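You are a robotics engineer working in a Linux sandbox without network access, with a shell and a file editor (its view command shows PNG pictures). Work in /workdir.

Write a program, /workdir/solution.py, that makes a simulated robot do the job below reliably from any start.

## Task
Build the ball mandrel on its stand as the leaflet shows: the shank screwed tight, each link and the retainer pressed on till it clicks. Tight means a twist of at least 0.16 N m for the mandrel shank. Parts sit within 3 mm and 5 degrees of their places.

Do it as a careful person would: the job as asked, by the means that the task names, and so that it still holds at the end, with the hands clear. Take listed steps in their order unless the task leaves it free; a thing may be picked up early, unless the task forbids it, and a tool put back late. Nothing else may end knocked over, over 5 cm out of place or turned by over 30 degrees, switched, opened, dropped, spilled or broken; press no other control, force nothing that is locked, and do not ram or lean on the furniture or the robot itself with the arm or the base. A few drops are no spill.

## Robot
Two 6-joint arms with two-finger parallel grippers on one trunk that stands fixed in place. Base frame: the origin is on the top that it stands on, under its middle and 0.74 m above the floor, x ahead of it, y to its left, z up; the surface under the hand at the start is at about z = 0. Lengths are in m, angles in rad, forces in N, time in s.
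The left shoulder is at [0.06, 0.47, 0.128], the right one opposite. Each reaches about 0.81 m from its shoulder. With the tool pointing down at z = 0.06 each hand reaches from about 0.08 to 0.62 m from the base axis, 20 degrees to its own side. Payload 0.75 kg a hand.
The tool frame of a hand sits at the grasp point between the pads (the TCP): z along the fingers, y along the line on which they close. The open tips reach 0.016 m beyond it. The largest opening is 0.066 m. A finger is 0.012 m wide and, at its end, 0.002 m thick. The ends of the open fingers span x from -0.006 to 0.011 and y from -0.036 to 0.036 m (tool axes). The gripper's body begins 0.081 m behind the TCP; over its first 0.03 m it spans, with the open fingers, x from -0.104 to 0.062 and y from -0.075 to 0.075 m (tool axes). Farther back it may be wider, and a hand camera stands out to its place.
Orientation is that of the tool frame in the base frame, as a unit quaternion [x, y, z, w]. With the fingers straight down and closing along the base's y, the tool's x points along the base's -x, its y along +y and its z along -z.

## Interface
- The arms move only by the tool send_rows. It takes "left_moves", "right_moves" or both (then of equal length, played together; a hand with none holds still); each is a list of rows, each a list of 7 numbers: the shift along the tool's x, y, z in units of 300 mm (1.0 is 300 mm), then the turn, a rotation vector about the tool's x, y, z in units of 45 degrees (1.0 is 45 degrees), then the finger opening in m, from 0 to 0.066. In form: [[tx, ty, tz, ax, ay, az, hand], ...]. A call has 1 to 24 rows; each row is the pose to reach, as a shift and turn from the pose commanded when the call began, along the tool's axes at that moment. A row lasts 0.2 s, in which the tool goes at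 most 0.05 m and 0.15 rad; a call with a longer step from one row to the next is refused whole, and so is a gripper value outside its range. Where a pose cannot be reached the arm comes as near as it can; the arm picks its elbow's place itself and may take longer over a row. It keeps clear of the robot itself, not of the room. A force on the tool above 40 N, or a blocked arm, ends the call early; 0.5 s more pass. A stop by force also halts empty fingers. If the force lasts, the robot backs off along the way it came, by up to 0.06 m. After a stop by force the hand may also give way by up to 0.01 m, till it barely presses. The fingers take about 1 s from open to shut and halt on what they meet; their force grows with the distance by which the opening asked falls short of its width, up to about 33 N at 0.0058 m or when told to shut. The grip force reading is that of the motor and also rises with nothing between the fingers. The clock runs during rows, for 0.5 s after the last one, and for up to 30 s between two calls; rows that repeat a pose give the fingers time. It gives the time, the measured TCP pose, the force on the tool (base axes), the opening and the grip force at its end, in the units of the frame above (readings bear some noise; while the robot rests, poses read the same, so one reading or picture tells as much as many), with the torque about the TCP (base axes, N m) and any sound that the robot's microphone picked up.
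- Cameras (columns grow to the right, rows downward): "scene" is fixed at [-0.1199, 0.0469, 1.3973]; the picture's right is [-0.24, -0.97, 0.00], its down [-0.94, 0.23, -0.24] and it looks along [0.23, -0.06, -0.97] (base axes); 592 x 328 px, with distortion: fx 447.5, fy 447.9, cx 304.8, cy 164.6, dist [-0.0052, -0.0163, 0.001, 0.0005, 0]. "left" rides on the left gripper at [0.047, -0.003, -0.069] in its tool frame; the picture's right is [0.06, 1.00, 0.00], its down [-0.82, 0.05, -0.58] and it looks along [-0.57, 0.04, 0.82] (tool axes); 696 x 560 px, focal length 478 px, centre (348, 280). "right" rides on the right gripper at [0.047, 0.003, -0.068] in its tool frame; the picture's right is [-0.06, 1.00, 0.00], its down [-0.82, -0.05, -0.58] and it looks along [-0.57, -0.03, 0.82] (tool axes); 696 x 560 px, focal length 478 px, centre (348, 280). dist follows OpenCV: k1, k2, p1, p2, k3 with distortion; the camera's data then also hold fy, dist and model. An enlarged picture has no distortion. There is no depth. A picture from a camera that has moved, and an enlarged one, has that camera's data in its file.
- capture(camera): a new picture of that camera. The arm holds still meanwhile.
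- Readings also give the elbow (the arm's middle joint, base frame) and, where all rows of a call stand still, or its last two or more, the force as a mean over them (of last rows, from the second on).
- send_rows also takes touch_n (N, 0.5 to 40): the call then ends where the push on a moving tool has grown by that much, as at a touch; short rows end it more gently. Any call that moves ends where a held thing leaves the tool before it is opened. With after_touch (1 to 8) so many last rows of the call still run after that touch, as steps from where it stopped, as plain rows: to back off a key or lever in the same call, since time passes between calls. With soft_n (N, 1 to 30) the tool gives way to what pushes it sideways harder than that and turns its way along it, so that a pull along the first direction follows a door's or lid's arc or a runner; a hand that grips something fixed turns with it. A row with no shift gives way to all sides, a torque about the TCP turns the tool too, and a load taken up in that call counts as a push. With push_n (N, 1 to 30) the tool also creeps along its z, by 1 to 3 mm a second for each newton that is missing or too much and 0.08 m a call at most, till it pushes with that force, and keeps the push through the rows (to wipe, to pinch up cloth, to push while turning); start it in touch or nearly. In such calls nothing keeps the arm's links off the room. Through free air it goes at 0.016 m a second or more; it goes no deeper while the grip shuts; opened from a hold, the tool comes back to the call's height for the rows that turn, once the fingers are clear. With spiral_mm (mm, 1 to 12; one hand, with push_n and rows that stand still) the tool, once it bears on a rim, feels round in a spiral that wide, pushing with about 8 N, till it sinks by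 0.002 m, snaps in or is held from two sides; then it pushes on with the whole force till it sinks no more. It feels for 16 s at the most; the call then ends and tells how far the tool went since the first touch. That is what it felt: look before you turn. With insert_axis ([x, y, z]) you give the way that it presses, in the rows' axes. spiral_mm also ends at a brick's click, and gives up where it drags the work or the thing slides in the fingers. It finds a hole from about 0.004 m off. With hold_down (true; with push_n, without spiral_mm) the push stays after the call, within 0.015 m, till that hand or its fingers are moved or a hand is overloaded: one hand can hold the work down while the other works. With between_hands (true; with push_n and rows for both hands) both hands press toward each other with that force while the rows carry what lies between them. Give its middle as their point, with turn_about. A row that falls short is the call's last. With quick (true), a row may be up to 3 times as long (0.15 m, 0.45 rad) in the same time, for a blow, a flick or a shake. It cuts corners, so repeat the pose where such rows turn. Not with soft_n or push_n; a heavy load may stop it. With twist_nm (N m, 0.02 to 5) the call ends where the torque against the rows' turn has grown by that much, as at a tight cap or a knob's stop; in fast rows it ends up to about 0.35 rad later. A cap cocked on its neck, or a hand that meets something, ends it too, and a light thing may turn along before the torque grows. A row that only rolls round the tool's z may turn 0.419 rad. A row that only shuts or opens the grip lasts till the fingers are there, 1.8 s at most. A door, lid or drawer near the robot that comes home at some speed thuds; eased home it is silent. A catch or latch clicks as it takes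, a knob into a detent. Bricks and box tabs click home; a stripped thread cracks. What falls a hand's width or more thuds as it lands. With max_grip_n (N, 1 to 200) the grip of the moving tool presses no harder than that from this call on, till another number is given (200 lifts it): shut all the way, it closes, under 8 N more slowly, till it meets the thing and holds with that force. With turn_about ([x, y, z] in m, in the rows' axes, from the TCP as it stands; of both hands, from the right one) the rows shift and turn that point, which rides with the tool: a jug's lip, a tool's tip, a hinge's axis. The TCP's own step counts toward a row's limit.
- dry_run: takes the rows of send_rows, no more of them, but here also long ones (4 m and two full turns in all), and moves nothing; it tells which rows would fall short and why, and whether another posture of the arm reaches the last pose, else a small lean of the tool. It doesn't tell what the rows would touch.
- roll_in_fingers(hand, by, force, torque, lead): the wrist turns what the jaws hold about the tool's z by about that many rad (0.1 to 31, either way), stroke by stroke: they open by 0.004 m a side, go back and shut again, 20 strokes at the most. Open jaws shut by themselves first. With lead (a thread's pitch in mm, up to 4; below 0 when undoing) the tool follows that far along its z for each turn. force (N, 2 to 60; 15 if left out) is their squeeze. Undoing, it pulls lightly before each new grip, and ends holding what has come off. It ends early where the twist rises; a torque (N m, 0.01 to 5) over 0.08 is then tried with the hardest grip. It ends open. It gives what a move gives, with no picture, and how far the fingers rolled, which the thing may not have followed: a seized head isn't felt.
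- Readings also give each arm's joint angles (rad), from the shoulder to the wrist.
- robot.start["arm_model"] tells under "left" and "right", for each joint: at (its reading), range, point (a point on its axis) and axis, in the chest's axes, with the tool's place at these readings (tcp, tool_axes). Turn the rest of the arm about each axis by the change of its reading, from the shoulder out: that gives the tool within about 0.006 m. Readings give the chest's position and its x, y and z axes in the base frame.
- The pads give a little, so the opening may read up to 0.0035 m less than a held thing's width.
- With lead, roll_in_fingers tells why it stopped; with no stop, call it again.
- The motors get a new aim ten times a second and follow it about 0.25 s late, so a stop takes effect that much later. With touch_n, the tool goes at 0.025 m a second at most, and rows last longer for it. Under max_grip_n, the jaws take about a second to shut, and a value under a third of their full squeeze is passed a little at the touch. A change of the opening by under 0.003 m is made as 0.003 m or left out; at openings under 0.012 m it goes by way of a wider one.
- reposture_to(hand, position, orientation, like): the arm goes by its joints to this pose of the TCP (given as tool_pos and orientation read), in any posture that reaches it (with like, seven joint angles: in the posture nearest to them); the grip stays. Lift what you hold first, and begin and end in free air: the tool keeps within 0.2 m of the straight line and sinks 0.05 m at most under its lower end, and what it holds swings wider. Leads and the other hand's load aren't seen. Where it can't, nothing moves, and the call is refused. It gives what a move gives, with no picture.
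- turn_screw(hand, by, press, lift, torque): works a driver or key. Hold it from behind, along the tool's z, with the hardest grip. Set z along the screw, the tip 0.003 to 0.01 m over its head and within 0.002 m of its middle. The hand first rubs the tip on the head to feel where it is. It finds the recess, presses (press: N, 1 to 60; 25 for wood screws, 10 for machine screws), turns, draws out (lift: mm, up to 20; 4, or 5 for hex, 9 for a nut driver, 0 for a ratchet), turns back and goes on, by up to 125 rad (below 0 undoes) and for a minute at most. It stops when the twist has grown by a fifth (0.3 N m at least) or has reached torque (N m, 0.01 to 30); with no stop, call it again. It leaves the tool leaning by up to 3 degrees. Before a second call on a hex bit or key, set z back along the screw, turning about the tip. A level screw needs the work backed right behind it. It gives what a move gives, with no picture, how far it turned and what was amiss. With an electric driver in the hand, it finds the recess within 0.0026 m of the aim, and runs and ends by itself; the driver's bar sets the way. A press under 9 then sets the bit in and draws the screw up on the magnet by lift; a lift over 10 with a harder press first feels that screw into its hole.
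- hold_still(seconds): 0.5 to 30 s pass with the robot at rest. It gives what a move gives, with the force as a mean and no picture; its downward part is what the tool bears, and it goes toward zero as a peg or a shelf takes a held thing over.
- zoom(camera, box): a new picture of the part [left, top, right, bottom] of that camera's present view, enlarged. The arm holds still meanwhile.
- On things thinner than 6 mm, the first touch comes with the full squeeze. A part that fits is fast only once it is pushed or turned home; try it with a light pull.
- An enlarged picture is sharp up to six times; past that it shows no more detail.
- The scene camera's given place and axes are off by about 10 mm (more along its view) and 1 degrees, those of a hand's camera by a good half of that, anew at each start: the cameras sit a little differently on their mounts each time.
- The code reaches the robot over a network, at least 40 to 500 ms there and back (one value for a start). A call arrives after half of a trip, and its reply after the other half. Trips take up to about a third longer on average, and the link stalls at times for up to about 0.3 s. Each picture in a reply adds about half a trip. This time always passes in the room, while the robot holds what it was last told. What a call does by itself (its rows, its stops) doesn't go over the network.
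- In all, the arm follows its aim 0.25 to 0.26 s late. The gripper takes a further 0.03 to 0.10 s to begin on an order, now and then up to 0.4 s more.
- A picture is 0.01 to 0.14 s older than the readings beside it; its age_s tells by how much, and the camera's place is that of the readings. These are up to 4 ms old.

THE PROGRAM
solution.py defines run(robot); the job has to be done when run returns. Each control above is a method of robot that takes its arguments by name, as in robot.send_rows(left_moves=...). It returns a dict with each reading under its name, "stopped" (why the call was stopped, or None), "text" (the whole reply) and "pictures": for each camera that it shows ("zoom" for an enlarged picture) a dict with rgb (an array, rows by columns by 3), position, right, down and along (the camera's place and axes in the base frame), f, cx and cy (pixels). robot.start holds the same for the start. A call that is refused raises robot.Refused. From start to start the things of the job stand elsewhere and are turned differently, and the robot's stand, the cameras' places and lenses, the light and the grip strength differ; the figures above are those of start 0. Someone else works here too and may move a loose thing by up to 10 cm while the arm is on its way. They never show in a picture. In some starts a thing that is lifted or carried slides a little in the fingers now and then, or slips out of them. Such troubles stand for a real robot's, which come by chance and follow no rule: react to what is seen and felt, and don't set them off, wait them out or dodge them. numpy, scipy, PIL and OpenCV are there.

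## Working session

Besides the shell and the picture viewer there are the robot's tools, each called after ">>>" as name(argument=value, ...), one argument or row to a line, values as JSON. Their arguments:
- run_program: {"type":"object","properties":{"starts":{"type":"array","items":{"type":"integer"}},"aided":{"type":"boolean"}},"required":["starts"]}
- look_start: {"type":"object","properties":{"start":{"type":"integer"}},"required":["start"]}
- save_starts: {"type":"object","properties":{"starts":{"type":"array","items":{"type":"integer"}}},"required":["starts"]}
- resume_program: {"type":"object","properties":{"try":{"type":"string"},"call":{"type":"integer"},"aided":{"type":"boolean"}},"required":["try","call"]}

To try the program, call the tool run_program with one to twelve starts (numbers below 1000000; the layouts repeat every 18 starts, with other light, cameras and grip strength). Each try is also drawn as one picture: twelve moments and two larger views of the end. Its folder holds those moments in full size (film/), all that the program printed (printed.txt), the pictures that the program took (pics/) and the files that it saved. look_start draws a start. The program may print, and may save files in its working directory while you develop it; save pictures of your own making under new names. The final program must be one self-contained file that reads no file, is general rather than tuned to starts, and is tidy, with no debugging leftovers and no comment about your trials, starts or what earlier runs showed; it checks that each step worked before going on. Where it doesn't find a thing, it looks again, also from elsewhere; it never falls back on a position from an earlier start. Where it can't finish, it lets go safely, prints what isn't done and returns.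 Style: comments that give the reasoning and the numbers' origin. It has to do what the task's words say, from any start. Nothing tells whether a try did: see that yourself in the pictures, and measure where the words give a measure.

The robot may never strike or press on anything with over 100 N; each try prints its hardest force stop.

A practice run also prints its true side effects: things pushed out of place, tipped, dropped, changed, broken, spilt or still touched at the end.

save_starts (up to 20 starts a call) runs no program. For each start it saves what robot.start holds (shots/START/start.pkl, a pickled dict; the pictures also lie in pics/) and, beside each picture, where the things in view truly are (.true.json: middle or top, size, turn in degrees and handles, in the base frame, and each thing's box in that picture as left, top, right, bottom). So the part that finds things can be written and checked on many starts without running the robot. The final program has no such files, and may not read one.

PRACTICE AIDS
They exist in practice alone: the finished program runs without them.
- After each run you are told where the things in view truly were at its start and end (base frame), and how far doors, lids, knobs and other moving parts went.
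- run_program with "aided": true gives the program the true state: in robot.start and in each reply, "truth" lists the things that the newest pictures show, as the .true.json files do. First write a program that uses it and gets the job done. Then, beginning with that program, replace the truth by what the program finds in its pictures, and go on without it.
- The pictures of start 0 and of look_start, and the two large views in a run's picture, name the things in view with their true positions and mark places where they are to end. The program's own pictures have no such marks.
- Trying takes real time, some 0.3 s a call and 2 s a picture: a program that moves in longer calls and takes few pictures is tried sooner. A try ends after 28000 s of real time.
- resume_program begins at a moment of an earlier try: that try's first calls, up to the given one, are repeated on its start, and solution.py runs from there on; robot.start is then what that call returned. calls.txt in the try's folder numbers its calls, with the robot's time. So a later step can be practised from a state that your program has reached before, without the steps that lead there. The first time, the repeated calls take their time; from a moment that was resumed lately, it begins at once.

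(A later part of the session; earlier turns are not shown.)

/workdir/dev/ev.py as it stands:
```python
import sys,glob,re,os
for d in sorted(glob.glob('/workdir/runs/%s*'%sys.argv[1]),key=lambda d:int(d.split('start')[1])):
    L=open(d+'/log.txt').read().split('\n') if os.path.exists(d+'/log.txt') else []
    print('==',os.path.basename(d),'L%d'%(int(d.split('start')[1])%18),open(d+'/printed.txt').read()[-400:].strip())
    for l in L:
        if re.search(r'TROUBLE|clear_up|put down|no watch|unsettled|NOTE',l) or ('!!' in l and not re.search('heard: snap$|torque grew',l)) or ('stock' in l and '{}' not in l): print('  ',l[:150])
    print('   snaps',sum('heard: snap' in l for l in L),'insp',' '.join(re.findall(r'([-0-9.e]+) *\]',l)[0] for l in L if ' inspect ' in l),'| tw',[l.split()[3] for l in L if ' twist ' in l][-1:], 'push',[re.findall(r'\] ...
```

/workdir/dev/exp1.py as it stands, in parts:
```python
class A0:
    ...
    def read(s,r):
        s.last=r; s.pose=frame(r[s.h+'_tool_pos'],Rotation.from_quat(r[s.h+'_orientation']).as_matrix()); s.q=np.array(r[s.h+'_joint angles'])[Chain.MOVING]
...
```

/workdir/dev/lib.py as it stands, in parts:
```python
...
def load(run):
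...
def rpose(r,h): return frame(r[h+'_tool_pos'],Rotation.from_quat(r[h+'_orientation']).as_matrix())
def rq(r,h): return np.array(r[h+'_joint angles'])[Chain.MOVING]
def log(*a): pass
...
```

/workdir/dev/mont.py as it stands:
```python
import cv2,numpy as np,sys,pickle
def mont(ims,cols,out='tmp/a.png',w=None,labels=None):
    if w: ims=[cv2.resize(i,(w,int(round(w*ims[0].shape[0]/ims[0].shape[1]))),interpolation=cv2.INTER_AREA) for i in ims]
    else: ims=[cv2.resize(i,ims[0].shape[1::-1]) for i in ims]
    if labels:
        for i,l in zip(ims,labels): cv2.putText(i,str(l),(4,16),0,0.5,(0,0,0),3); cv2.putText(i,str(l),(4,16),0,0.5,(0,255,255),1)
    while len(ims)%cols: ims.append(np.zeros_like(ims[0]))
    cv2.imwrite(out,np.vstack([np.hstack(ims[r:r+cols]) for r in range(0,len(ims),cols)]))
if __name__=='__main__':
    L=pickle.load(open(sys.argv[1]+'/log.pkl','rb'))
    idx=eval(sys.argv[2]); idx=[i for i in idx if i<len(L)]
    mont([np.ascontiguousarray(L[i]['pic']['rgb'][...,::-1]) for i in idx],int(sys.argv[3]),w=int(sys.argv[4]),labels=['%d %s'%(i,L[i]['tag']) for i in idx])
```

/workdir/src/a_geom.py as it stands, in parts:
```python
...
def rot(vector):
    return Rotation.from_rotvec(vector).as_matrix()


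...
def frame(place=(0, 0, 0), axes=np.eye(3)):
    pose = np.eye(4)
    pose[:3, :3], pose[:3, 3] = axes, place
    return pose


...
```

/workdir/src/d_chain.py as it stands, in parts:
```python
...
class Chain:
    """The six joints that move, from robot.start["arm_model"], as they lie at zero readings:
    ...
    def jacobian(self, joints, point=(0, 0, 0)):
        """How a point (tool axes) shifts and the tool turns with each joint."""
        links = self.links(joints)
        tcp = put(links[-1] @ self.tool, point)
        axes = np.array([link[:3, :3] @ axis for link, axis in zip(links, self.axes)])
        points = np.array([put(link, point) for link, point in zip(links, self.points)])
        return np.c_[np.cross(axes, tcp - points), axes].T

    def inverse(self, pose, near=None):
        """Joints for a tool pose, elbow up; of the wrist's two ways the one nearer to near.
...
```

```bash
cd /workdir && python3 dev/ev.py 026; cat dev/pk.py; ls runs | tail -15
```

```text
== 026_start43 L7 Stopped: a ball sticks on its way down. Not done: ball, black link, ball, retainer.
    156  280.9 TROUBLE the ball lies otherwise than it seemed
    277  461.1   !! left stopped in row 8 (left hand): the held thing left the tool; the commanded pose is now the measured one
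    277  461.1 TROUBLE the ball slipped out of the fingers
    339  538.2 TROUBLE the ball did not stay on
    452  725.6 stock; missing {'ball': 1}
    500  788.0 TROUBLE the stack cannot be made out
    503  793.0   unsettled [-0.3  2.3  9.7 -0.6 -0.1  0.3] 6 6
    507  801.9 put down ball [ 0.139 -0.012  0.02 ] 0
    634  999.4 stock; missing {'ball': 1}
    674 1053.5 TROUBLE the stack cannot be made out
    681 1067.1 put down ball [0.198 0.079 0.021] 1
    870 1344.4 TROUBLE a ball sticks on its way down
    912 1402.7 TROUBLE a ball sticks on its way down
    941 1446.0 TROUBLE a ball sticks on its way down
    971 1490.3 TROUBLE a ball sticks on its way down
   snaps 1 insp 7.1 0.7 0.51 1.93 0.52 17.15 18.29 18.07 18.41 18.21 18.5 18.35 18.69 | tw ['0.41'] push ['15.4']
== 026_start44 L8 The mandrel is built.
    165  249.9   unsettled [0.4 0.4 3.3 0.1 0.1 0. ] 1.2 3
    174  267.3   unsettled [-1.2  1.1  4.4  0.2  0.2  0.1] 1.2 3
    506  760.5 TROUBLE the ball is no longer where it was
   snaps 3 insp 7.25 0.78 0.53 1.99 0.17 0.02 1.52 -0.46 -0.13 1.49 0. | tw ['0.34'] push ['19.5', '16.2', '14.9']
== 026_start45 L9 The mandrel is built.
    121  201.6   unsettled [-0.  -0.8 -0.1  0.3  0.1  0.1] 0.7 2
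   snaps 3 insp 7.19 0.22 -0.06 1.11 -0.3 -0.15 0.98 -0.25 -0.24 1.81 0.34 | tw ['0.33'] push ['25.3', '24.5', '18.7']
== 026_start46 L10 The mandrel is built.
     90  149.4   unsettled [ 1.   0.5 11.4  0.7 -0.4 -1.7] 6 6
    266  404.5   !! right stops so far: 1, the hardest at 42 N | stopped in row 3 (right hand): the force on the tool passed its limit at 42 N (the readi
    390  568.8   !! right heard: snap, snap | stops so far: 1, the hardest at 42 N
    552  768.7   !! right heard: snap | stops so far: 1, the hardest at 42 N
   snaps 2 insp 7.31 0.65 0.52 1.68 -0.03 -0.2 0.97 -0.23 -0.2 1.86 0.46 | tw ['0.37'] push ['17.9', '25.8']
== 026_start47 L11 Stopped: there is no way to take a part that is needed. Not done: steel link, ball, black link, ball, retainer.
    121  235.5   unsettled [ 0.4  0.1 -3.5 -0.4  0.1  0.2] 1.2 3
    166  324.8   !! right stopped in row 8 (right hand): the held thing left the tool; the commanded pose is now the measured one
    166  324.8 TROUBLE the ball slipped out of the fingers
    219  408.4 TROUBLE the ball cannot be made out in the fingers
    225  423.1 put down ball [ 0.14  -0.01   0.021] 0
    278  505.9 TROUBLE the ball cannot be made out in the fingers
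    285  520.1 put down ball [ 0.096 -0.116  0.02 ] 0
    356  632.4 TROUBLE the steel link is no longer where it was
    364  650.5 TROUBLE the steel link is no longer where it was
    372  655.9 TROUBLE there is no way to take a part that is needed
    372  655.9 TROUBLE there is no way to take a part that is needed
    372  655.9 TROUBLE there is no way to take a part that is needed
    372  655.9 TROUBLE there is no way to take a part that is needed
    372  655.9 TROUBLE there is no way to take a part that is needed
    372  655.9 TROUBLE there is no way to take a part that is needed
   snaps 0 insp 7.07 0.73 0.4 | tw ['0.27'] push []
== 026_start48 L12 The mandrel is built.
     69  141.6   unsettled [ 0.5  0.1  1.3 -0.   0.6  0.8] 1 1.2
    265  469.4   !! left heard: thud | stopped in row 15 (left hand): the held thing left the tool; the commanded pose is now the measured one
    265  469.4 TROUBLE the ball slipped out of the fingers
   snaps 3 insp 7.26 0.09 -0.15 1.28 -0.66 -0.34 1.13 -0.45 -0.23 1.85 0.11 | tw ['0.48'] push ['16.6', '25.1', '20.2']
== 026_start49 L13 The mandrel is built.
    173  296.8 TROUBLE the ball is no longer where it was
    190  324.7   !! left stopped in row 6 (left hand): the held thing left the tool; the commanded pose is now the measured one
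    190  324.7 TROUBLE the ball slipped out of the fingers
    371  575.5   unsettled [-1.1 -0.2 -0.1 -0.1  0.  -0.6] 1 1.2
    533  755.0 TROUBLE the black link does not go on
    540  767.6 put down black link [ 0.117 -0.117  0.022] 103
    655  924.0   !! left heard: thud | stopped in row 12 (left hand): the held thing left the tool; the commanded pose is now the measured one
    655  924.0 TROUBLE the ball slipped out of the fingers
   snaps 3 insp 7.06 0.67 0.44 1.43 0.32 0.13 0.95 -0.61 -0.19 1.64 0.03 | tw ['0.34'] push ['20.4', '16.8', '22.1']
== 026_start50 L14 Stopped: the black link does not click home. Not done: black link, ball, retainer.
     75  138.7   !! right stops so far: 1, the hardest at 40 N | stopped in row 7 (right hand): the force on the tool passed its limit at 40 N (the readi
     75  138.7 TROUBLE the right arm was stopped on its way
     77  141.1   !! right stops so far: 2, the hardest at 40 N | stopped in row 6 (right hand): the force on the tool passed its limit at 40 N (the readi
     77  141.1   clear_up: the right arm was stopped on its way
     79  143.3   !! right stops so far: 3, the hardest at 40 N | stopped in row 6 (right hand): the force on the tool passed its limit at 40 N (the readi
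     79  143.3   clear_up: the right arm was stopped on its way
     81  145.6   !! right stops so far: 4, the hardest at 40 N | stopped in row 6 (right hand): the force on the tool passed its limit at 40 N (the readi
     81  145.6   clear_up: the right arm was stopped on its way
     81  145.6 TROUBLE there is no way to the stand with the shank
     83  148.0   !! right stops so far: 5, the hardest at 40 N | stopped in row 6 (right hand): the force on the tool passed its limit at 40 N (the readi
     83  148.0   clear_up: the right arm was stopped on its way
     85  150.3   !! right stops so far: 6, the hardest at 40 N | stopped in row 6 (right hand): the force on the tool passed its limit at 40 N (the readi
     85  150.3   clear_up: the right arm was stopped on its way
     89  163.7 TROUBLE there is no way to the stand with the shank
     92  171.1 put down shank [ 0.182 -0.278  0.028] 90
    190  338.4   unsettled [ 0.7  1.1  4.   0.4 -0.3 -0.3] 1.2 3
    199  356.0   unsettled [ 0.7  0.1  7.8  0.1 -0.4 -0.1] 1.2 3
    348  606.5 TROUBLE the steel link does not click home
    385  669.9   !! right heard: snap | stops so far: 6, the hardest at 40 N
    512  873.5 TROUBLE the black link does not click home
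    553  945.5 TROUBLE the black link does not click home
    592 1010.3 TROUBLE the black link does not click home
    634 1080.5 TROUBLE the black link does not click home
    686 1164.4 TROUBLE the black link does not click home
    714 1204.0   unsettled [ 0.7 -0.4  1.3  0.3 -0.4 -0.1] 0.7 2
    737 1247.7 TROUBLE the black link does not click home
    778 1319.0 TROUBLE the black link does not click home
    829 1401.7 TROUBLE the black link does not click home
   snaps 1 insp 7.04 0.08 -0.37 1.09 0.71 0.85 -0.28 -0.22 1.1 0.67 0.45 0.65 0.64 0.58 0.68 0.55 0.48 0.63 0.56 0.6 0.55 0.58 0.49 0.6 | tw ['0.4'] push ['25.6']
== 026_start51 L15 The mandrel is built.
    170  321.6   !! left stopped in row 6 (left hand): the held thing left the tool; the commanded pose is now the measured one
    170  321.6 TROUBLE the ball slipped out of the fingers
   snaps 3 insp 7.08 0.48 0.29 1.22 0.38 0.32 1.45 -0.09 -0.05 1.7 0.43 | tw ['0.27'] push ['21.5', '16.5', '27.7']
== 026_start52 L16 The mandrel is built.
    564  883.8   unsettled [-0.8  0.2  2.6 -0.2 -0.2  0.1] 0.7 2
   snaps 3 insp 7.23 0.1 11.04 -0.29 1.27 -0.02 -0.32 1.13 -0.4 -0.23 1.88 0.33 | tw ['0.26'] push ['17.9', '21.8', '23.5']
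== 026_start53 L17 The mandrel is built.
     90  157.4   !! left left hand out of reach, approached as far as the arm can: row 1 (row 1: the arm would meet the robot's body; short by 0.005 m an
     90  157.4 TROUBLE the left hand met something
    127  215.8   unsettled [-0.7 -0.   4.6 -0.1  0.1  0.4] 1.2 3
    248  392.8   unsettled [-0.2 -0.8  6.4  0.5 -0.5 -0.1] 6 6
   snaps 3 insp 7.18 0.63 0.33 1.52 -0.09 -0.06 0.89 -0.46 -0.19 1.74 0.49 | tw ['0.3'] push ['27.0', '14.2', '20.9']
== 026_start55 L1 The mandrel is built.
     64  124.7 put down shank [0.23  0.064 0.027] 90
    140  232.4   unsettled [ 0.4  0.8  0.5  0.1 -0.1 -0.1] 0.7 2
    192  326.9 TROUBLE the ball is no longer where it was
   snaps 3 insp 7.06 0.53 0.2 1.37 -0.14 12.16 -0.35 1.17 -0.53 -0.24 1.81 0.09 | tw ['0.35'] push ['12.7', '17.6', '24.2']
import sys,glob,cv2,os; sys.path.insert(0,'/workdir/dev')
from mont import mont
fs=[]
for a in sys.argv[2:]:
    r,ns=a.split(':')
    for n in ns.split(','): fs+=glob.glob('/workdir/runs/%s/s%03d_*'%(r,int(n)))
c=int(sys.argv[1]); mont([cv2.imread(f) for f in fs],c,'/workdir/tmp/a.png',w=1500//c,labels=[f.split('/')[3].split('start')[1]+os.path.basename(f)[:-4] for f in fs])
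024_start41
024_start42
025_start42
026_start43
026_start44
026_start45
026_start46
026_start47
026_start48
026_start49
026_start50
026_start51
026_start52
026_start53
026_start55
```

```bash
cd /workdir && grep -n "" runs/026_start43/log.txt | sed -n '1,400p' | grep -v "   twist\|stand " | awk 'NR>60 && NR<175' | cut -c1-190
```

```text
78: 156  280.9   loose 0.93 [12.1 52.9  2.2] 0.29 0.82
79: 156  280.9 TROUBLE the ball lies otherwise than it seemed
80: 158  285.9 stock; missing {}
81: 161  293.6 pick ball left slant 25 cost 0.91 open 0.055 [ 0.24  0.49  1.65  0.1   1.42 -2.93] [0.408 0.362 0.009]
82: 162  293.6   loose 0.95 [1.7 2.7 1.9] -0.04 1.0
83: 165  296.7   loose 0.96 [-0.4  0.3  1.9] -0.14 1.02
84: 169  302.7   shut 0.0359 [-0.2 -0.6 -1.3 -0.   0.2  0.4] 1.9
85: 171  305.0   held 0.88 [ 4.   0.1 12.7] slant 24.7 side -0.1 w 0.0359
86: 173  310.1 carry ball 290 0.01 [ 1.18  0.54  1.21  0.03  0.97 -0.06]
87: 175  314.6   watch right 0.3
88: 179  317.1   held 0.95 [ 3.8  0.1 13.4] slant 24.4 side -0.1 w 0.0356
89: 179  317.1    view 0.65 0.95 stack [-1.6 -0.3 -2.2] seen [1.6 0.3 2.2] cam [ 1.5  2.1 -0.8] tilt [ 0. -0.  0.]
90: 179  317.1    view 0.73 0.96 stack [ 0.1  2.  -0.7] seen [-0.8 -3.7  2.2] cam [-1.7  1.  -3.8] tilt [ 0.2 -0.6  0. ]
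91: 179  317.1   mouth off [ 1.8 -0.8  1.1] at [ 3.6 -2.6  9.3]
92: 179  317.1      [ -3.6   2.6 -38.    0.6  -0.3] 1.7 1.7
93: 180  319.5      [ -2.5  -0.5 -30.6  -0.4  -0. ] 1.0 1.7
94: 181  320.8      [ -0.6  -0.3 -26.4  -0.4  -0.1] 0.1 1.7
95: 182  322.1      [ -0.6  -0.1 -26.6  -0.    0. ] -0.4 1.7
96: 183  323.4      [ -0.6  -0.4 -25.4   0.    0.1] -0.3 1.7
97: 184  324.6      [ -0.2  -0.6 -25.2  -0.1  -0.1] -2.0 1.7
98: 185  325.9      [  0.8  -0.3 -23.4   0.    0. ] 0.2 1.7
99: 186  327.2      [  2.2  -0.6 -23.2  -0.2  -0.1] -1.4 1.7
100: 187  328.5      [  2.   -0.1 -23.3   0.1   0. ] 1.5 1.7
101: 188  329.8      [  1.7  -0.1 -21.1   0.1   0. ] 2.2 1.7
102: 189  331.1      [  1.5  -0.4 -17.3  -0.2  -0.2] 0.3 1.7
103: 190  332.4      [  0.9   0.3 -17.1  -0.2  -0. ] 3.6 1.7
104: 191  333.7      [  0.1   1.1 -16.    0.1   0.2] 6.8 1.7
105: 193  333.7   held 0.9 [ 4.  0. 13.] slant 30.9 side -0.5 w 0.0356
106: 193  333.7    view 0.4 0.9 stack [-1.3 -0.4 -2.3] seen [1.3 0.4 2.3] cam [ 1.3  2.1 -1.1] tilt [-0. -0. -0.]
107: 193  333.7    view 0.72 0.95 stack [ 0.   1.9 -0.6] seen [-0.6 -4.   2.4] cam [-2.2  1.1 -4. ] tilt [ 0.4 -0.6 -0.1]
108: 193  333.7   mouth off [ 1.8 -1.2  0.9] at [ -0.1  -0.6 -12.5]
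109: 196  338.8 checkpoint on1
110: 197  338.8    view 0.81 0.86 stack [ 0.1  1.9 -0.4] seen [-3.2 -4.1  2.8] cam [-0.2  0.9 -5.9] tilt [-0.4 -1.2  0. ]
111: 197  338.8   inspect ball [ 0.14 -0.17  0.51]
112: 197  338.8 checkpoint done2
113: 197  338.8 stock; missing {}
114: 201  349.4 pick steel link right slant 78 cost 1.6 open 0.042 [0.8  0.44 1.75 0.21 1.35 0.41] [ 0.274 -0.189  0.011]
115: 202  349.4   loose 0.83 [ 0.1  1.8 -1.1] 0.51 0.07
116: 205  353.6   loose 0.75 [-0.2  0.2 -0.9] 0.08 0.09
117: 208  358.2   shut 0.0234 [-0.3 -0.1 -0.4 -0.1 -0.2 -0.2] 3.6
118: 210  360.5   held 0.84 [3.3 0.1 8.9] slant 77.0 side 0.1 w 0.0234
119: 213  368.5 carry steel link 320 0.49 [ 1.45  0.8   1.17 -1.1   1.98  2.14]
120: 215  373.6   watch left 0.68
121: 218  375.1   held 0.88 [3.3 0.  8.8] slant 76.9 side 0.0 w 0.0234
122: 218  375.1    view 0.65 0.76 stack [-1.4 -1.8  1.1] seen [ 3.  -0.6  0.4] cam [ 2.7  0.  -1.4] tilt [ 0.2  1.  -0. ]
123: 218  375.1    view 0.59 0.89 stack [-2.8  1.8 -0.6] seen [ 2.7 -1.8  0.6] cam [ 0.5 -0.7  3.2] tilt [-0.  0. -0.]
124: 218  375.1   mouth off [ 2.3 -1.3  0.3] at [0.1 0.1 9.8]
125: 218  375.1      [ -0.1  -0.1 -20.5   0.4   0.7] 1.5 1.5
126: 219  377.8      [ -0.6   0.3 -18.5   0.1   0.1] 1.3 1.5
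127: 220  379.1      [ -0.5   0.2 -18.3   0.   -0. ] 1.2 1.5
128: 221  380.4      [ -0.4  -0.  -16.9  -0.    0. ] 1.4 1.5
129: 222  381.7      [ -0.5   0.  -15.8  -0.2   0.1] 1.8 1.8
130: 223  383.0      [ -0.5  -0.1 -13.4  -0.    0.1] 2.1 2.1
131: 224  384.3      [ -0.5  -0.  -12.3  -0.1   0.1] 1.9 2.1
132: 225  385.6      [ 0.5  0.5 -9.7  0.2 -0. ] 0.9 2.1
133: 226  386.9      [ 0.5  0.5 -8.8  0.2 -0. ] 1.9 2.1
134: 227  388.2      [-0.1 -0.2 -7.6  0.3 -0.1] 1.3 2.1
135: 228  389.4      [-1.5 -0.6 -6.4 -0.1  0. ] 1.8 2.1
136: 229  390.7      [-1.8 -0.1 -3.2 -0.3 -0.1] 0.7 2.1
137: 230  392.0      [-1.7 -0.4 -1.2  0.1  0.2] 4.9 2.1
138: 231  393.3      [-1.9 -0.4 -1.1  0.   0.4] 7.3 2.1
139: 233  393.3   held 0.68 [ 0.9 -0.2 11.8] slant 73.1 side -0.1 w 0.0234
140: 233  393.3    view 0.66 0.75 stack [-1.  -1.6  1.8] seen [-0.7  2.4 -1.4] cam [-2.  -1.9 -0.9] tilt [ 2.5  4.  -0. ]
141: 233  393.3    view 0.76 0.75 stack [-2.5  1.8 -0.9] seen [ 1.3 -0.7  0.2] cam [ 0.3 -0.4  1.4] tilt [1.  1.3 0. ]
142: 233  393.3   mouth off [-1.2  1.9 -1.1] at [ 0.   0.7 -9.2]
143: 235  397.5 checkpoint on2
144: 237  397.5    view 0.7 0.88 stack [-1.3 -1.8  1.6] seen [0.3 0.6 1.4] cam [-0.1  1.1 -1.1] tilt [-0.8  0.3  0. ]
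145: 237  397.5    view 0.8 0.87 stack [-2.4  1.2 -0.3] seen [ 3.2 -2.6  2.8] cam [0.3 1.1 4.9] tilt [-2.7 -3.1  0. ]
146: 237  397.5   inspect steel link [0.09 0.24 1.93]
147: 242  412.0 above steel link right 60 0 0.95 [1.06 0.36 1.32 0.   1.46 0.02]
148: 245  414.4   top 0.95 [-1.5  1.8 -0.9 -0.3 -1.2]
149: 248  417.5   top 0.89 [-1.9  1.7 -0.7 -0.4 -1.2]
150: 252  423.4    push [-1.  -0.2 -0.   0.2  0.1] 6.2 [ 0.4 -0.6  6.9] 
151: 253  425.3    push [-1.6 -0.6  0.6  0.   0.3] 11.8 [ 1.2  0.1 12.8] 
152: 254  427.1   !! right heard: snap
153: 254  427.1    push [-1.9 -0.6  1.5 -0.1  0.5] 15.4 [-0.3 -2.2 16.2] snap
154: 260  437.2   watch right 0.16
155: 261  437.2    view 0.7 0.87 stack [-0.1 -0.3  1.6] seen [ 0.1  1.2 -0.1] cam [0.1 0.3 1.1] tilt [ 0.2 -1.   0. ]
156: 261  437.2   inspect steel link [-0.07  0.02  0.52]
157: 261  437.2 checkpoint done3
158: 261  437.2 stock; missing {}
159: 265  446.7 pick ball left slant 25 cost 1.0 open 0.055 [ 0.86  0.4   1.81 -0.55  0.92  1.72] [0.405 0.2   0.009]
160: 267  447.7   loose 0.96 [-1.9 -3.4  1.9] -0.09 0.95
161: 272  453.0   loose 0.98 [ 0.1 -0.1  1.5] -0.09 0.96
162: 276  458.5   shut 0.0361 [-0.5 -0.5 -0.5  0.  -0.3 -0.2] 3.8
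163: 277  461.1   !! left stopped in row 8 (left hand): the held thing left the tool; the commanded pose is now the measured one
164: 277  461.1 TROUBLE the ball slipped out of the fingers
165: 281  464.8   identified ball 0.92 [0.405 0.201 0.009] 0 [0.18 0.74]
166: 281  464.8 stock; missing {}
167: 283  471.2 pick ball left slant 25 cost 1.0 open 0.055 [ 0.86  0.4   1.81 -0.55  0.92  1.71] [0.405 0.201 0.009]
168: 285  472.3   loose 0.94 [-1.9 -3.6  1.9] -0.09 0.94
169: 288  475.5   loose 0.96 [ 0.3 -0.   1.5] -0.09 0.96
170: 296  485.3   shut 0.0359 [ 0.4  1.2 -0.4  0.3  0.1  0.1] -0.1
171: 298  487.6   held 0.93 [ 3.4  0.1 11.6] slant 24.2 side 0.0 w 0.0359
172: 300  492.3 carry ball 290 0.01 [ 1.18  0.53  1.12  0.02  1.08 -0.05]
173: 302  496.8   watch right 0.3
174: 307  500.8   held 0.99 [ 4.8  0.1 15.5] slant 24.0 side -0.1 w 0.0356
175: 307  500.8    view 0.83 0.99 stack [-2.1  0.1 -0.5] seen [ 2.1 -0.1  0.5] cam [1.9 0.9 0.5] tilt [ 0.  0. -0.]
176: 307  500.8    view 0.77 0.94 stack [-1.4  0.6  0.1] seen [ 0.4 -2.5  1.2] cam [-1.9  0.7 -1.9] tilt [ 0.1 -0.5  0. ]
177: 307  500.8   mouth off [ 2.2 -0.4  0.3] at [ 2.  -1.   2.9]
178: 307  500.8      [ -2.    1.  -31.4   0.1   0.2] -2.2 -2.2
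179: 308  503.4      [ -0.3  -1.2 -31.1  -0.4  -0.2] -2.6 -2.2
180: 309  504.8      [ -0.1  -1.4 -31.5  -0.4  -0.2] -4.8 -2.2
181: 310  506.0      [ -1.1   1.3 -32.    0.3   0.2] -0.5 -0.5
182: 311  507.3      [ -0.6   0.9 -31.1   0.2   0. ] -0.0 -0.0
183: 312  508.6      [ -0.1  -0.5 -30.7  -0.1  -0.1] -2.8 -0.0
184: 313  509.9      [  0.7  -0.2 -31.   -0.1  -0.1] -0.7 -0.0
185: 314  511.1      [  0.5  -0.5 -30.6  -0.2   0. ] -0.6 -0.0
186: 315  512.4      [  1.6  -0.  -30.7  -0.1  -0.4] 0.5 0.5
187: 316  513.7      [  1.7  -0.2 -30.6  -0.1  -0.4] -2.3 0.5
188: 317  515.0      [ -0.   -0.6 -30.6  -0.2   0.1] -1.4 0.5
189: 318  516.3      [ -0.4  -0.  -30.9   0.1   0.2] -0.2 0.5
190: 319  517.5      [ -0.1   0.1 -30.1  -0.    0.1] 0.0 0.5
191: 320  518.8      [ -0.2  -0.1 -29.7  -0.1   0. ] 0.9 0.5
```

```bash
cd /workdir && grep -n "above\| push\| top \|TROUBLE\|inspect\|errors" runs/026_start50/log.txt | sed -n '1,95p' | cut -c1-150
```

```text
8:  19   35.3 left errors [ 0.  -0.6  1.2  1.3 -0.5  0.2] 8 [ 0.4038 -0.0312]
14:  38   75.9 right errors [ 0.6 -0.  -0.1  0.3 -1.3 -1.4] 30 [ 0.4135 -0.0247]
31:  75  138.7 TROUBLE the right arm was stopped on its way
38:  81  145.6 TROUBLE there is no way to the stand with the shank
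43:  89  163.7 TROUBLE there is no way to the stand with the shank
84: 152  274.2   inspect shank [ 0.05 -0.04  7.04]
85: 157  287.6 above shank right 45 0 2.37 [0.9  0.88 0.64 0.   1.62 0.11]
86: 160  290.3   top 0.52 [-0.8 -1.5 -0.6 -1.1  0.1]
87: 162  293.5   top 0.41 [-0.1 -0.2  0.2 -0.2 -0.8]
109: 223  401.8   inspect shank [-0.01  0.01  0.08]
145: 273  477.1   inspect ball [ 0.32 -0.14 -0.37]
178: 314  542.3   inspect steel link [-0.35  0.24  1.09]
179: 319  555.2 above steel link right 45 12 1.99 [ 0.91  0.67  0.83 -0.03  1.44  0.12]
180: 322  557.9   top 0.76 [-0.4  0.2 -0.3 -0.1 -0.6]
181: 324  560.3   top 0.84 [-0.8  0.1 -0.4 -0.2 -0.6]
182: 327  565.7    push [ 2.  -0.2  0.2 -0.1  0.4] 4.6 [ 9.2 12.   5.9] 
183: 328  567.8    push [ 1.8 -0.5  0.3 -0.3  0.5] 6.5 [7.5 9.8 7.7] 
184: 329  569.8    push [ 1.9 -0.4  0.3 -0.6  0.8] 6.1 [4.2 6.  7.1] 
185: 330  571.8    push [ 1.6 -1.1  0.6 -0.8  1.1] 9.7 [ 4.9  6.1 10.7] 
186: 331  573.8    push [ 1.3 -1.4  0.7 -1.1  1.3] 12.2 [ 3.1  4.3 13. ] 
187: 332  575.9    push [ 1.3 -1.4  0.7 -1.5  1.6] 13.2 [ 2.7  3.8 14.1] 
188: 333  577.9    push [ 0.7 -2.   1.2 -1.9  1.9] 14.3 [ 1.9  3.  15. ] 
189: 334  579.9    push [ 0.2 -2.1  1.8 -2.2  2.2] 16.3 [ 2.5  3.2 17.1] 
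190: 335  581.9    push [ 0.1 -2.1  2.3 -2.6  2.5] 17.9 [ 2.   2.  18.6] 
191: 336  583.9    push [-0.3 -2.7  3.9 -3.   2.7] 18.9 [ 2.2  2.6 19.6] 
192: 337  586.0    push [-0.4 -2.7  4.  -3.   2.8] 22.2 [-1.8 -2.3 22.7] 
193: 338  588.0    push [-0.3 -2.7  4.1 -3.2  3. ] 26.0 [-1.1 -1.7 26.7] 
194: 339  590.0    push [-0.5 -2.7  4.2 -3.4  3.2] 29.1 [-2.2 -2.5 29.8] 
195: 340  592.0    push [-0.5 -2.8  4.3 -3.5  3.2] 32.5 [-3.4 -4.  33.2] 
196: 341  593.9    push [-0.5 -2.8  4.2 -3.8  3.5] 35.4 [-4.6 -5.6 36.2] 
197: 342  595.5    push [-0.6 -2.9  4.3 -3.8  3.5] 36.2 [-4.8 -6.3 36.9] 
200: 348  606.5   inspect steel link [ 0.24 -0.04  0.71]
201: 348  606.5 TROUBLE the steel link does not click home
205: 353  615.8   inspect steel link [ 0.25 -0.09  0.85]
206: 355  622.3 above steel link right 45 12 1.98 [ 0.91  0.67  0.83 -0.03  1.44  0.12]
207: 357  623.7   top 0.76 [-0.4 -0.2  0.2 -0.1 -0.6]
208: 361  629.0   top 0.85 [-0.6 -0.3  0.1 -0.1 -0.6]
209: 373  645.6    push [ 0.4 -1.6 -3.2 -0.9  0.7] 3.9 [10.4 13.6  5.2] 
210: 374  647.6    push [ 0.5 -1.5 -3.1 -1.2  0.8] 5.9 [ 9.3 12.2  7.1] 
211: 375  649.6    push [ 0.4 -1.6 -3.1 -1.7  1.2] 7.8 [ 7.8 10.4  9.1] 
212: 376  651.7    push [ 0.5 -1.4 -3.1 -2.   1.5] 7.1 [3.3 5.4 7.2] 
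213: 377  653.7    push [ 0.4 -1.6 -3.1 -2.   1.3] 8.9 [3.6 5.  9.9] 
214: 378  655.7    push [ 0.1 -1.9 -2.8 -2.4  1.7] 13.0 [ 4.2  6.4 14. ] 
215: 379  657.8    push [-0.1 -2.2 -2.6 -2.8  2. ] 15.4 [ 3.6  5.3 16.3] 
216: 380  659.8    push [-0.6 -2.5 -1.9 -3.3  2.3] 16.3 [ 4.3  5.7 17.2] 
217: 381  661.8    push [-1.1 -3.4 -1.2 -3.5  2.5] 17.5 [ 3.5  4.6 18.3] 
218: 382  663.8    push [-0.3 -2.6  2.2 -3.5  2.5] 18.5 [ 2.7  3.8 19.3] 
219: 383  665.9    push [-1.1 -3.   4.4 -3.6  2.4] 18.3 [ 1.   1.5 18.9] 
220: 384  667.9    push [-1.2 -3.2  5.3 -3.8  2.7] 20.2 [-2.1 -1.8 20.8] 
222: 385  669.9    push [-1.2 -3.1  5.4 -3.9  2.8] 25.6 [-1.  -0.4 26.4] snap
225: 391  681.2   inspect steel link [ 0.13 -0.03 -0.28]
263: 434  742.2   inspect ball [ 0.17  0.35 -0.22]
295: 475  807.4   inspect black link [ 0.03 -0.6   1.1 ]
296: 480  820.6 above black link right 45 24 2.45 [ 0.92  0.47  1.1  -0.06  1.16  0.15]
297: 482  821.8   top 0.79 [-0.   0.1 -1.4 -0.4 -0.4]
298: 487  827.9   top 0.7 [-0.1 -0.  -1.2 -0.3 -0.5]
299: 491  834.3    push [ 2.1 -1.5 -0.3 -0.2  0.4] 3.5 [7.  9.7 5.2] 
300: 492  836.3    push [ 1.9 -1.4 -0.3 -0.6  0.8] 6.3 [5.7 8.4 7.9] 
301: 493  838.4    push [ 2.  -1.2 -0.3 -1.1  1.1] 7.7 [4.9 7.3 9.2] 
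302: 494  840.4    push [ 1.7 -1.8 -0.2 -1.3  1.3] 10.0 [ 2.9  4.6 11.1] 
303: 495  842.4    push [ 1.6 -2.  -0.1 -1.4  1.5] 11.9 [ 1.5  2.8 12.9] 
304: 496  844.4    push [ 1.6 -1.8 -0.1 -1.9  1.9] 13.9 [ 1.5  2.6 14.8] 
305: 497  846.4    push [ 1.3 -2.2  0.2 -2.5  2.2] 15.5 [ 0.9  1.6 16.3] 
306: 498  848.5    push [ 0.4 -2.7  0.9 -2.6  2.5] 16.8 [ 1.2  1.8 17.6] 
307: 499  850.5    push [ 0.2 -2.8  1.2 -3.   2.7] 19.9 [ 0.8  1.6 20.6] 
308: 500  852.5    push [-0.2 -3.3  2.3 -3.2  2.9] 19.7 [-1.4 -1.5 20. ] 
309: 501  854.5    push [-0.4 -3.6  3.6 -3.3  3.1] 23.3 [-0.5 -0.6 23.8] 
310: 502  856.5    push [-0.5 -3.7  3.7 -3.7  3.3] 27.4 [-2.4 -2.6 27.7] 
311: 503  858.6    push [-0.6 -3.7  3.8 -3.9  3.5] 30.8 [-3.4 -4.  31. ] 
312: 504  860.4    push [-0.7 -3.9  3.9 -4.1  3.7] 34.1 [-5.6 -6.1 34.2] 
313: 505  862.0    push [-0.9 -4.   4.  -4.2  3.8] 34.5 [-6.1 -7.  34.5] 
314: 506  863.7    push [-1.  -4.1  4.1 -4.4  4. ] 36.3 [-5.9 -6.4 36.3] 
317: 512  873.5   inspect black link [ 0.12 -0.    0.67]
318: 512  873.5 TROUBLE the black link does not click home
322: 517  882.4   inspect black link [ 0.13 -0.01  0.45]
323: 519  887.8 above black link right 45 24 2.45 [ 0.92  0.47  1.1  -0.06  1.16  0.15]
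324: 522  890.5   top 0.77 [-0.1  0.  -0.8 -0.6 -0.2]
325: 527  896.6   top 0.74 [-0.3  0.3 -0.4 -0.3 -0.5]
326: 531  903.2    push [ 1.7 -1.1 -0.8 -0.2 -0. ] 1.9 [ 8.3 10.8  3.7] 
327: 532  905.3    push [ 1.8 -0.8 -0.8 -0.7  0.4] 4.7 [7.3 9.8 6.4] 
328: 533  907.3    push [ 1.9 -0.6 -0.7 -1.   0.6] 6.4 [6.4 8.7 8.1] 
329: 534  909.3    push [ 1.6 -0.9 -0.6 -1.2  0.9] 8.4 [4.7 6.5 9.8] 
330: 535  911.3    push [ 1.6 -0.8 -0.7 -1.6  1. ] 9.2 [ 2.   2.5 10.2] 
331: 536  913.4    push [ 1.5 -0.8 -0.5 -2.1  1.3] 12.1 [ 3.3  4.3 13.2] 
332: 537  915.4    push [ 1.4 -0.9 -0.4 -2.3  1.6] 14.3 [ 1.6  2.  15.2] 
333: 538  917.4    push [ 1.  -1.2 -0.1 -2.6  1.9] 15.6 [ 1.2  1.4 16.4] 
334: 539  919.4    push [ 0.3 -1.9  0.7 -3.   2.2] 17.0 [-0.4 -0.9 17.4] 
335: 540  921.5    push [-0.1 -2.3  1.6 -3.3  2.5] 19.6 [-0.2 -0.1 20.2] 
336: 541  923.5    push [-0.6 -3.1  3.8 -3.5  2.6] 21.1 [-0.2 -0.2 21.6] 
337: 542  925.5    push [-0.7 -3.1  3.9 -3.7  2.8] 25.8 [-1.7 -1.8 26.2] 
338: 543  927.5    push [-0.7 -3.2  4.  -4.   3. ] 28.3 [-2.6 -3.  28.6] 
339: 544  929.6    push [-0.8 -3.3  4.2 -4.1  3.3] 31.6 [-3.5 -4.4 31.8] 
340: 545  931.4    push [-0.9 -3.3  4.1 -4.5  3.6] 33.5 [-3.4 -4.6 33.6] 
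341: 546  933.2    push [-1.  -3.4  4.2 -4.5  3.6] 34.9 [-4.5 -5.5 35. ] 
342: 547  934.9    push [-1.1 -3.6  4.2 -4.7  3.8] 36.8 [-5.4 -6.4 36.9] 
```

```bash
cd /workdir && cat > dev/t13.py <<'EOF'
import sys,re; sys.path.insert(0,'/workdir/dev')
from lib import *
# joint stiffness from the pushes: aim - read against J^T wrench
rows={j:[] for j in range(6)}
for run in sys.argv[1:]:
    D=load(run); st=D['start']
    L=open(D['dir']+'/log.txt').read().split('\n')
    calls=[int(l.split()[0]) for l in L if ' push ' in l]
    ch={h:Chain(st['arm_model'][h],frame(st['chest position'])) for h in('left','right')}
    aim={h:rpose(st,h) for h in ch}
    seq=[];last=-5
    for n,name,kw,r in D['events']:
        if name!='send_rows': continue
        h='left' if 'left_moves' in kw else 'right'
        row=np.array(kw[h+'_moves'][-1])
        aim[h]=aim[h]@frame(row[:3]*0.3,rot(row[3:6]*np.pi/4))
        if r['stopped'] or 'out of reach' in r['text']: aim[h]=rpose(r,h)
        if n in calls:
            q=rq(r,h); c=ch[h]
            qa=c.inverse(aim[h],q)-c.inverse(rpose(r,h),q)
            w=np.r_[r.get(h+'_mean force',r[h+'_ft_force']),r[h+'_ft_torque']]
            tau=-c.jacobian(q).T@w
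            if n!=last+1: seq.append([])
            seq[-1].append((qa,tau)); last=n
    for s in seq:
        if len(s)>3:
            qa=np.array([x[0] for x in s]); tau=np.array([x[1] for x in s])
            print(run,len(s),'K',np.array([np.polyfit(qa[:,j],tau[:,j],1)[0] if np.ptp(qa[:,j])>0.004 else np.nan for j in range(6)]).round(1),'dq',np.ptp(qa,axis=0).round(3),'first lead',qa[0].round(3),tau[0].round(2))
EOF
python3 dev/t13.py 026_start50 026_start45 026_start48 026_start53 026_start51 2>&1 | cut -c1-220
```

```text
026_start50 16 K [  nan 251.1 182.5   nan  83.7   nan] dq [0.002 0.067 0.043 0.004 0.026 0.004] first lead [ 0.001 -0.004 -0.011 -0.004  0.005  0.036] [-0.26  2.65  4.35 -0.07  2.87  0.02]
026_start50 13 K [  nan 210.6 109.4 -33.9  89.    1.9] dq [0.002 0.053 0.031 0.005 0.022 0.004] first lead [-0.003 -0.006 -0.004 -0.002  0.008  0.032] [-0.27  2.21  4.49 -0.09  3.27 -0.  ]
026_start50 16 K [  nan 272.8 223.4  64.   33.2   2.9] dq [0.001 0.069 0.035 0.005 0.013 0.011] first lead [ 0.001 -0.003  0.003 -0.013 -0.003  0.039] [-0.36  2.    3.91 -0.06  2.32  0.  ]
026_start50 17 K [  nan 271.9 246.9  44.9   6.    1.8] dq [0.002 0.077 0.033 0.005 0.01  0.01 ] first lead [ 0.002 -0.008  0.001 -0.012 -0.001  0.035] [-0.19  1.09  3.68  0.05  2.57  0.01]
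026_start50 13 K [  nan 345.9 200.3 -26.6  34.    4.2] dq [0.002 0.049 0.032 0.004 0.018 0.011] first lead [ 0.001  0.02  -0.004 -0.006  0.004  0.032] [-0.07  5.71  4.74  0.08  1.36 -0.  ]
026_start50 14 K [  nan 320.  244.6  43.9  23.1   2. ] dq [0.002 0.053 0.032 0.009 0.016 0.007] first lead [ 0.002  0.019 -0.007 -0.015  0.008  0.039] [-0.2   4.02  3.16  0.03  0.75 -0.  ]
026_start50 16 K [  nan 272.5 228.   60.   33.8  11.5] dq [0.001 0.063 0.037 0.005 0.015 0.009] first lead [-0.002  0.005 -0.008 -0.009  0.012  0.034] [-0.43  3.    4.64 -0.08  2.53 -0.03]
026_start50 16 K [  nan 254.8 278.3   nan  10.7  -1.4] dq [0.002 0.072 0.027 0.004 0.013 0.009] first lead [ 0.001  0.001 -0.01  -0.014  0.007  0.035] [-0.39  2.32  4.08  0.03  2.33  0.02]
026_start50 17 K [  nan 291.  215.6   nan  39.7  -0.8] dq [0.002 0.067 0.04  0.003 0.017 0.017] first lead [-0.001  0.006 -0.016 -0.008  0.013  0.03 ] [-0.17  2.65  3.74  0.13  1.86  0.07]
026_start50 14 K [  nan 292.3 266.7   nan  22.8   2.2] dq [0.002 0.055 0.028 0.002 0.01  0.013] first lead [-0.003  0.02  -0.013 -0.012  0.012  0.033] [-0.22  4.38  3.68  0.03  1.03  0.02]
026_start45 5 K [  nan 283.5 371.6   nan  91.4   nan] dq [0.001 0.022 0.011 0.002 0.007 0.002] first lead [-0.     0.014  0.009 -0.002 -0.009 -0.025] [-0.28  4.14  2.66 -0.04 -0.38  0.04]
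026_start45 6 K [  nan 207.7 312.4   nan  61.9   nan] dq [0.001 0.025 0.01  0.003 0.007 0.003] first lead [-0.     0.005  0.018 -0.002 -0.012 -0.028] [ 0.02  5.1   4.65  0.02  0.63 -0.01]
026_start45 7 K [  nan 184.  270.7   nan  26.8   nan] dq [0.002 0.041 0.013 0.003 0.005 0.003] first lead [-0.001 -0.017  0.012 -0.001 -0.007 -0.031] [ 0.01  0.66  3.05  0.06  1.95 -0.01]
026_start48 5 K [  nan 159.6  95.9   nan -31.1   nan] dq [0.001 0.026 0.008 0.002 0.006 0.003] first lead [-0.    -0.009  0.017  0.003 -0.017  0.001] [ 0.19  4.2   4.11  0.12  1.19 -0.01]
026_start48 10 K [  nan 197.8 126.4   nan 178.4   nan] dq [0.    0.047 0.025 0.003 0.011 0.001] first lead [-0.003 -0.02   0.016 -0.001 -0.009  0.002] [ 0.    1.91  4.3   0.03  2.89 -0.05]
026_start48 6 K [  nan 251.   80.7   nan 120.    nan] dq [0.001 0.023 0.025 0.001 0.011 0.001] first lead [ 0.001 -0.007  0.015  0.001 -0.01   0.002] [ 0.2   3.8   4.35  0.07  2.14 -0.06]
026_start53 10 K [  nan 213.5 220.5   nan 238.5   nan] dq [0.003 0.051 0.019 0.003 0.011 0.003] first lead [-0.003 -0.011  0.006 -0.002 -0.003  0.033] [-0.02  1.81  3.63 -0.07  1.94  0.02]
026_start53 5 K [  nan 173.9 193.3   nan  80.1   nan] dq [0.002 0.027 0.006 0.002 0.004 0.001] first lead [-0.003 -0.011  0.007 -0.004 -0.003  0.033] [-0.45  2.15  3.83 -0.21  2.07  0.02]
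026_start53 6 K [  nan 271.7 310.8   nan -47.2 -11.4] dq [0.    0.026 0.017 0.002 0.006 0.005] first lead [ 0.004  0.001  0.01  -0.004 -0.005  0.037] [-0.14  1.37  1.37 -0.1   0.37 -0.02]
026_start51 6 K [  nan 221.2 122.2   nan 151.    nan] dq [0.002 0.028 0.011 0.004 0.008 0.002] first lead [-0.004  0.001  0.018  0.001 -0.011  0.046] [-0.07  4.2   4.5   0.08  1.42  0.02]
026_start51 6 K [  nan 229.1 154.4   nan 173.   -5.8] dq [0.001 0.03  0.014 0.003 0.007 0.004] first lead [-0.002 -0.015  0.015  0.003 -0.012  0.044] [0.38 0.77 2.94 0.14 2.04 0.02]
026_start51 10 K [  nan 199.  169.1  23.4 157.7   nan] dq [0.002 0.057 0.024 0.005 0.011 0.003] first lead [-0.004 -0.022  0.012 -0.001 -0.004  0.049] [0.14 1.07 4.03 0.02 3.17 0.  ]
```

```bash
cd /workdir && sed -n 15,46p runs/026_start50/log.txt | cut -c1-260; cat dev/t10.py; python3 dev/t10.py 026_start50 right '(72,75,77)' | cut -c1-200 | head -60
```

```text
  41   80.8 scene 0.81 [-20.6   2.3 -22.2  -0.    0.6  -0.7]
  41   80.8 checkpoint prepared
  43   80.8   identified ball 0.89 [ 0.509 -0.307  0.009] 0 [0.14 0.82]
  44   80.8   identified shank 0.74 [ 0.546 -0.072  0.019] 90 [0.18 0.71]
  45   80.8   identified ball 0.89 [ 0.455 -0.141  0.009] 0 [0.2  0.73]
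  46   80.8   identified black link 0.74 [0.426 0.308 0.011] 103 [-0.79 -0.  ]
  47   80.8   identified ball 0.92 [0.409 0.129 0.009] 0 [0.45 0.47]
  48   80.8   identified retainer 1.0 [0.315 0.128 0.009] 0 [ 0.03 -0.85]
  52   80.8   identified steel link 0.74 [0.443 0.257 0.011] 103 [0.29 0.05]
  52   80.8 stock; missing {}
  54  110.4 pick shank right slant 105 cost 13.47 open 0.056 [ 0.69  0.98  0.68 -0.01  1.22  0.02] [ 0.546 -0.072  0.019]
  56  111.6   loose 0.91 [-0.9  1.  -0.8] -0.07 0.8
  60  117.9   loose 0.85 [-0.8 -0.3 -0.6] -0.19 0.84
  71  132.9   shut 0.0376 [ 0.7 -1.7 -0.7 -0.4  0.2 -0.3] 1.2
  73  135.3   held 0.89 [4.6 0.  7.9] slant 104.7 side -0.0 w 0.0376
  75  138.7   !! right stops so far: 1, the hardest at 40 N | stopped in row 7 (right hand): the force on the tool passed its limit at 40 N (the readings are from after the stop); the commanded pose is now the measured one
  75  138.7 TROUBLE the right arm was stopped on its way
  77  141.1   !! right stops so far: 2, the hardest at 40 N | stopped in row 6 (right hand): the force on the tool passed its limit at 40 N (the readings are from after the stop); the commanded pose is now the measured one
  77  141.1   clear_up: the right arm was stopped on its way
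  79  143.3   !! right stops so far: 3, the hardest at 40 N | stopped in row 6 (right hand): the force on the tool passed its limit at 40 N (the readings are from after the stop); the commanded pose is now the measured one
  79  143.3   clear_up: the right arm was stopped on its way
  81  145.6   !! right stops so far: 4, the hardest at 40 N | stopped in row 6 (right hand): the force on the tool passed its limit at 40 N (the readings are from after the stop); the commanded pose is now the measured one
  81  145.6   clear_up: the right arm was stopped on its way
  81  145.6 TROUBLE there is no way to the stand with the shank
  83  148.0   !! right stops so far: 5, the hardest at 40 N | stopped in row 6 (right hand): the force on the tool passed its limit at 40 N (the readings are from after the stop); the commanded pose is now the measured one
  83  148.0   clear_up: the right arm was stopped on its way
  85  150.3   !! right stops so far: 6, the hardest at 40 N | stopped in row 6 (right hand): the force on the tool passed its limit at 40 N (the readings are from after the stop); the commanded pose is now the measured one
  85  150.3   clear_up: the right arm was stopped on its way
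  89  163.7 TROUBLE there is no way to the stand with the shank
  92  171.1 put down shank [ 0.182 -0.278  0.028] 90
  93  173.0      [ -1.6  -2.5 -17.   -0.4   0.3] -2.5 -2.5
  94  174.4      [ -1.   -0.7 -14.9   0.4  -0.1] -3.2 -2.5
import sys; sys.path.insert(0,'/workdir/dev')
from lib import *
D=pickle.load(open(glob.glob('runs/%s*'%sys.argv[1])[0]+'/log.pkl','rb')); h=sys.argv[2]
ch=Chain(D['start']['arm_model'][h],frame(D['start']['chest position']))
last=None
for n,name,kw,r in D['events']:
    if name!='send_rows' or h+'_moves' not in kw: continue
    if n in eval(sys.argv[3]):
        P=rpose(last,h); q=rq(last,h); print(n,'from',P[:3,3],q,last[h+'_ft_force'],last[h+'_ft_torque'],len(kw[h+'_moves']))
        for row in kw[h+'_moves'][:5]:
            T=P@frame(np.array(row[:3])*.3,rot(np.array(row[3:6])*np.pi/4)); q2=ch.inverse(T,q); print('    ',T[:3,3].round(3),(q2-q).round(3)); q=q2
        print('  end',rpose(r,h)[:3,3],rq(r,h),r[h+'_ft_force'],r[h+'_ft_torque'],r['stopped'])
    last=r
72 from [ 0.5487 -0.0767  0.0257] [ 0.679  0.965  0.705 -0.007  1.227  0.047] [17.4, 14.2, -0.1] [-0.21, 0.27, -0.01] 8
     [ 0.549 -0.077  0.036] [ 0.001 -0.005 -0.023  0.     0.029 -0.001]
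     [ 0.549 -0.076  0.047] [-0.    -0.002 -0.031  0.     0.033 -0.   ]
     [ 0.549 -0.076  0.058] [-0.     0.    -0.036  0.     0.036 -0.   ]
     [ 0.55  -0.076  0.069] [-0.     0.004 -0.043  0.     0.039 -0.   ]
     [ 0.55  -0.076  0.079] [-0.     0.008 -0.052  0.     0.044 -0.   ]
  end [ 0.5499 -0.0759  0.1039] [ 0.679  1.005  0.368 -0.007  1.518  0.045] [1.3, 1.4, -4.5] [0.12, -0.22, -0.03] None
75 from [ 0.5499 -0.0759  0.1039] [ 0.679  1.005  0.368 -0.007  1.518  0.045] [1.3, 1.4, -4.5] [0.12, -0.22, -0.03] 24
     [ 0.547 -0.078  0.101] [ 0.002 -0.011  0.03  -0.003 -0.004  0.019]
     [ 0.545 -0.079  0.098] [ 0.001 -0.004  0.017 -0.002  0.003  0.016]
     [ 0.54  -0.082  0.102] [ 0.004 -0.024  0.03  -0.01   0.01   0.032]
     [ 0.536 -0.086  0.106] [ 0.004 -0.024  0.03  -0.01   0.01   0.032]
     [ 0.531 -0.089  0.11 ] [ 0.004 -0.024  0.031 -0.01   0.009  0.032]
  end [ 0.5273 -0.093   0.0737] [ 0.693  0.99   0.482 -0.044  1.578  0.183] [-14.1, -10.6, -6.2] [-0.22, 0.14, -0.05] stopped in row 7 (right hand): the force on the tool passed its limit at 40 N (the
77 from [ 0.5273 -0.093   0.0737] [ 0.693  0.99   0.482 -0.044  1.578  0.183] [-14.1, -10.6, -6.2] [-0.22, 0.14, -0.05] 24
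     [ 0.526 -0.093  0.076] [ 0.003 -0.013  0.017 -0.002 -0.005  0.016]
     [ 0.524 -0.092  0.079] [ 0.003 -0.01   0.01  -0.002 -0.001  0.016]
     [ 0.52  -0.091  0.085] [ 0.006 -0.025  0.03  -0.004 -0.008  0.032]
     [ 0.516 -0.091  0.09 ] [ 0.006 -0.025  0.03  -0.004 -0.008  0.032]
     [ 0.512 -0.091  0.095] [ 0.006 -0.025  0.03  -0.004 -0.008  0.032]
  end [ 0.5156 -0.0933  0.0516] [ 0.709  0.979  0.576 -0.051  1.543  0.271] [-1.5, -0.9, -2.7] [-0.14, 0.02, -0.03] stopped in row 6 (right hand): the force on the tool passed its limit at 40 N (the r
```

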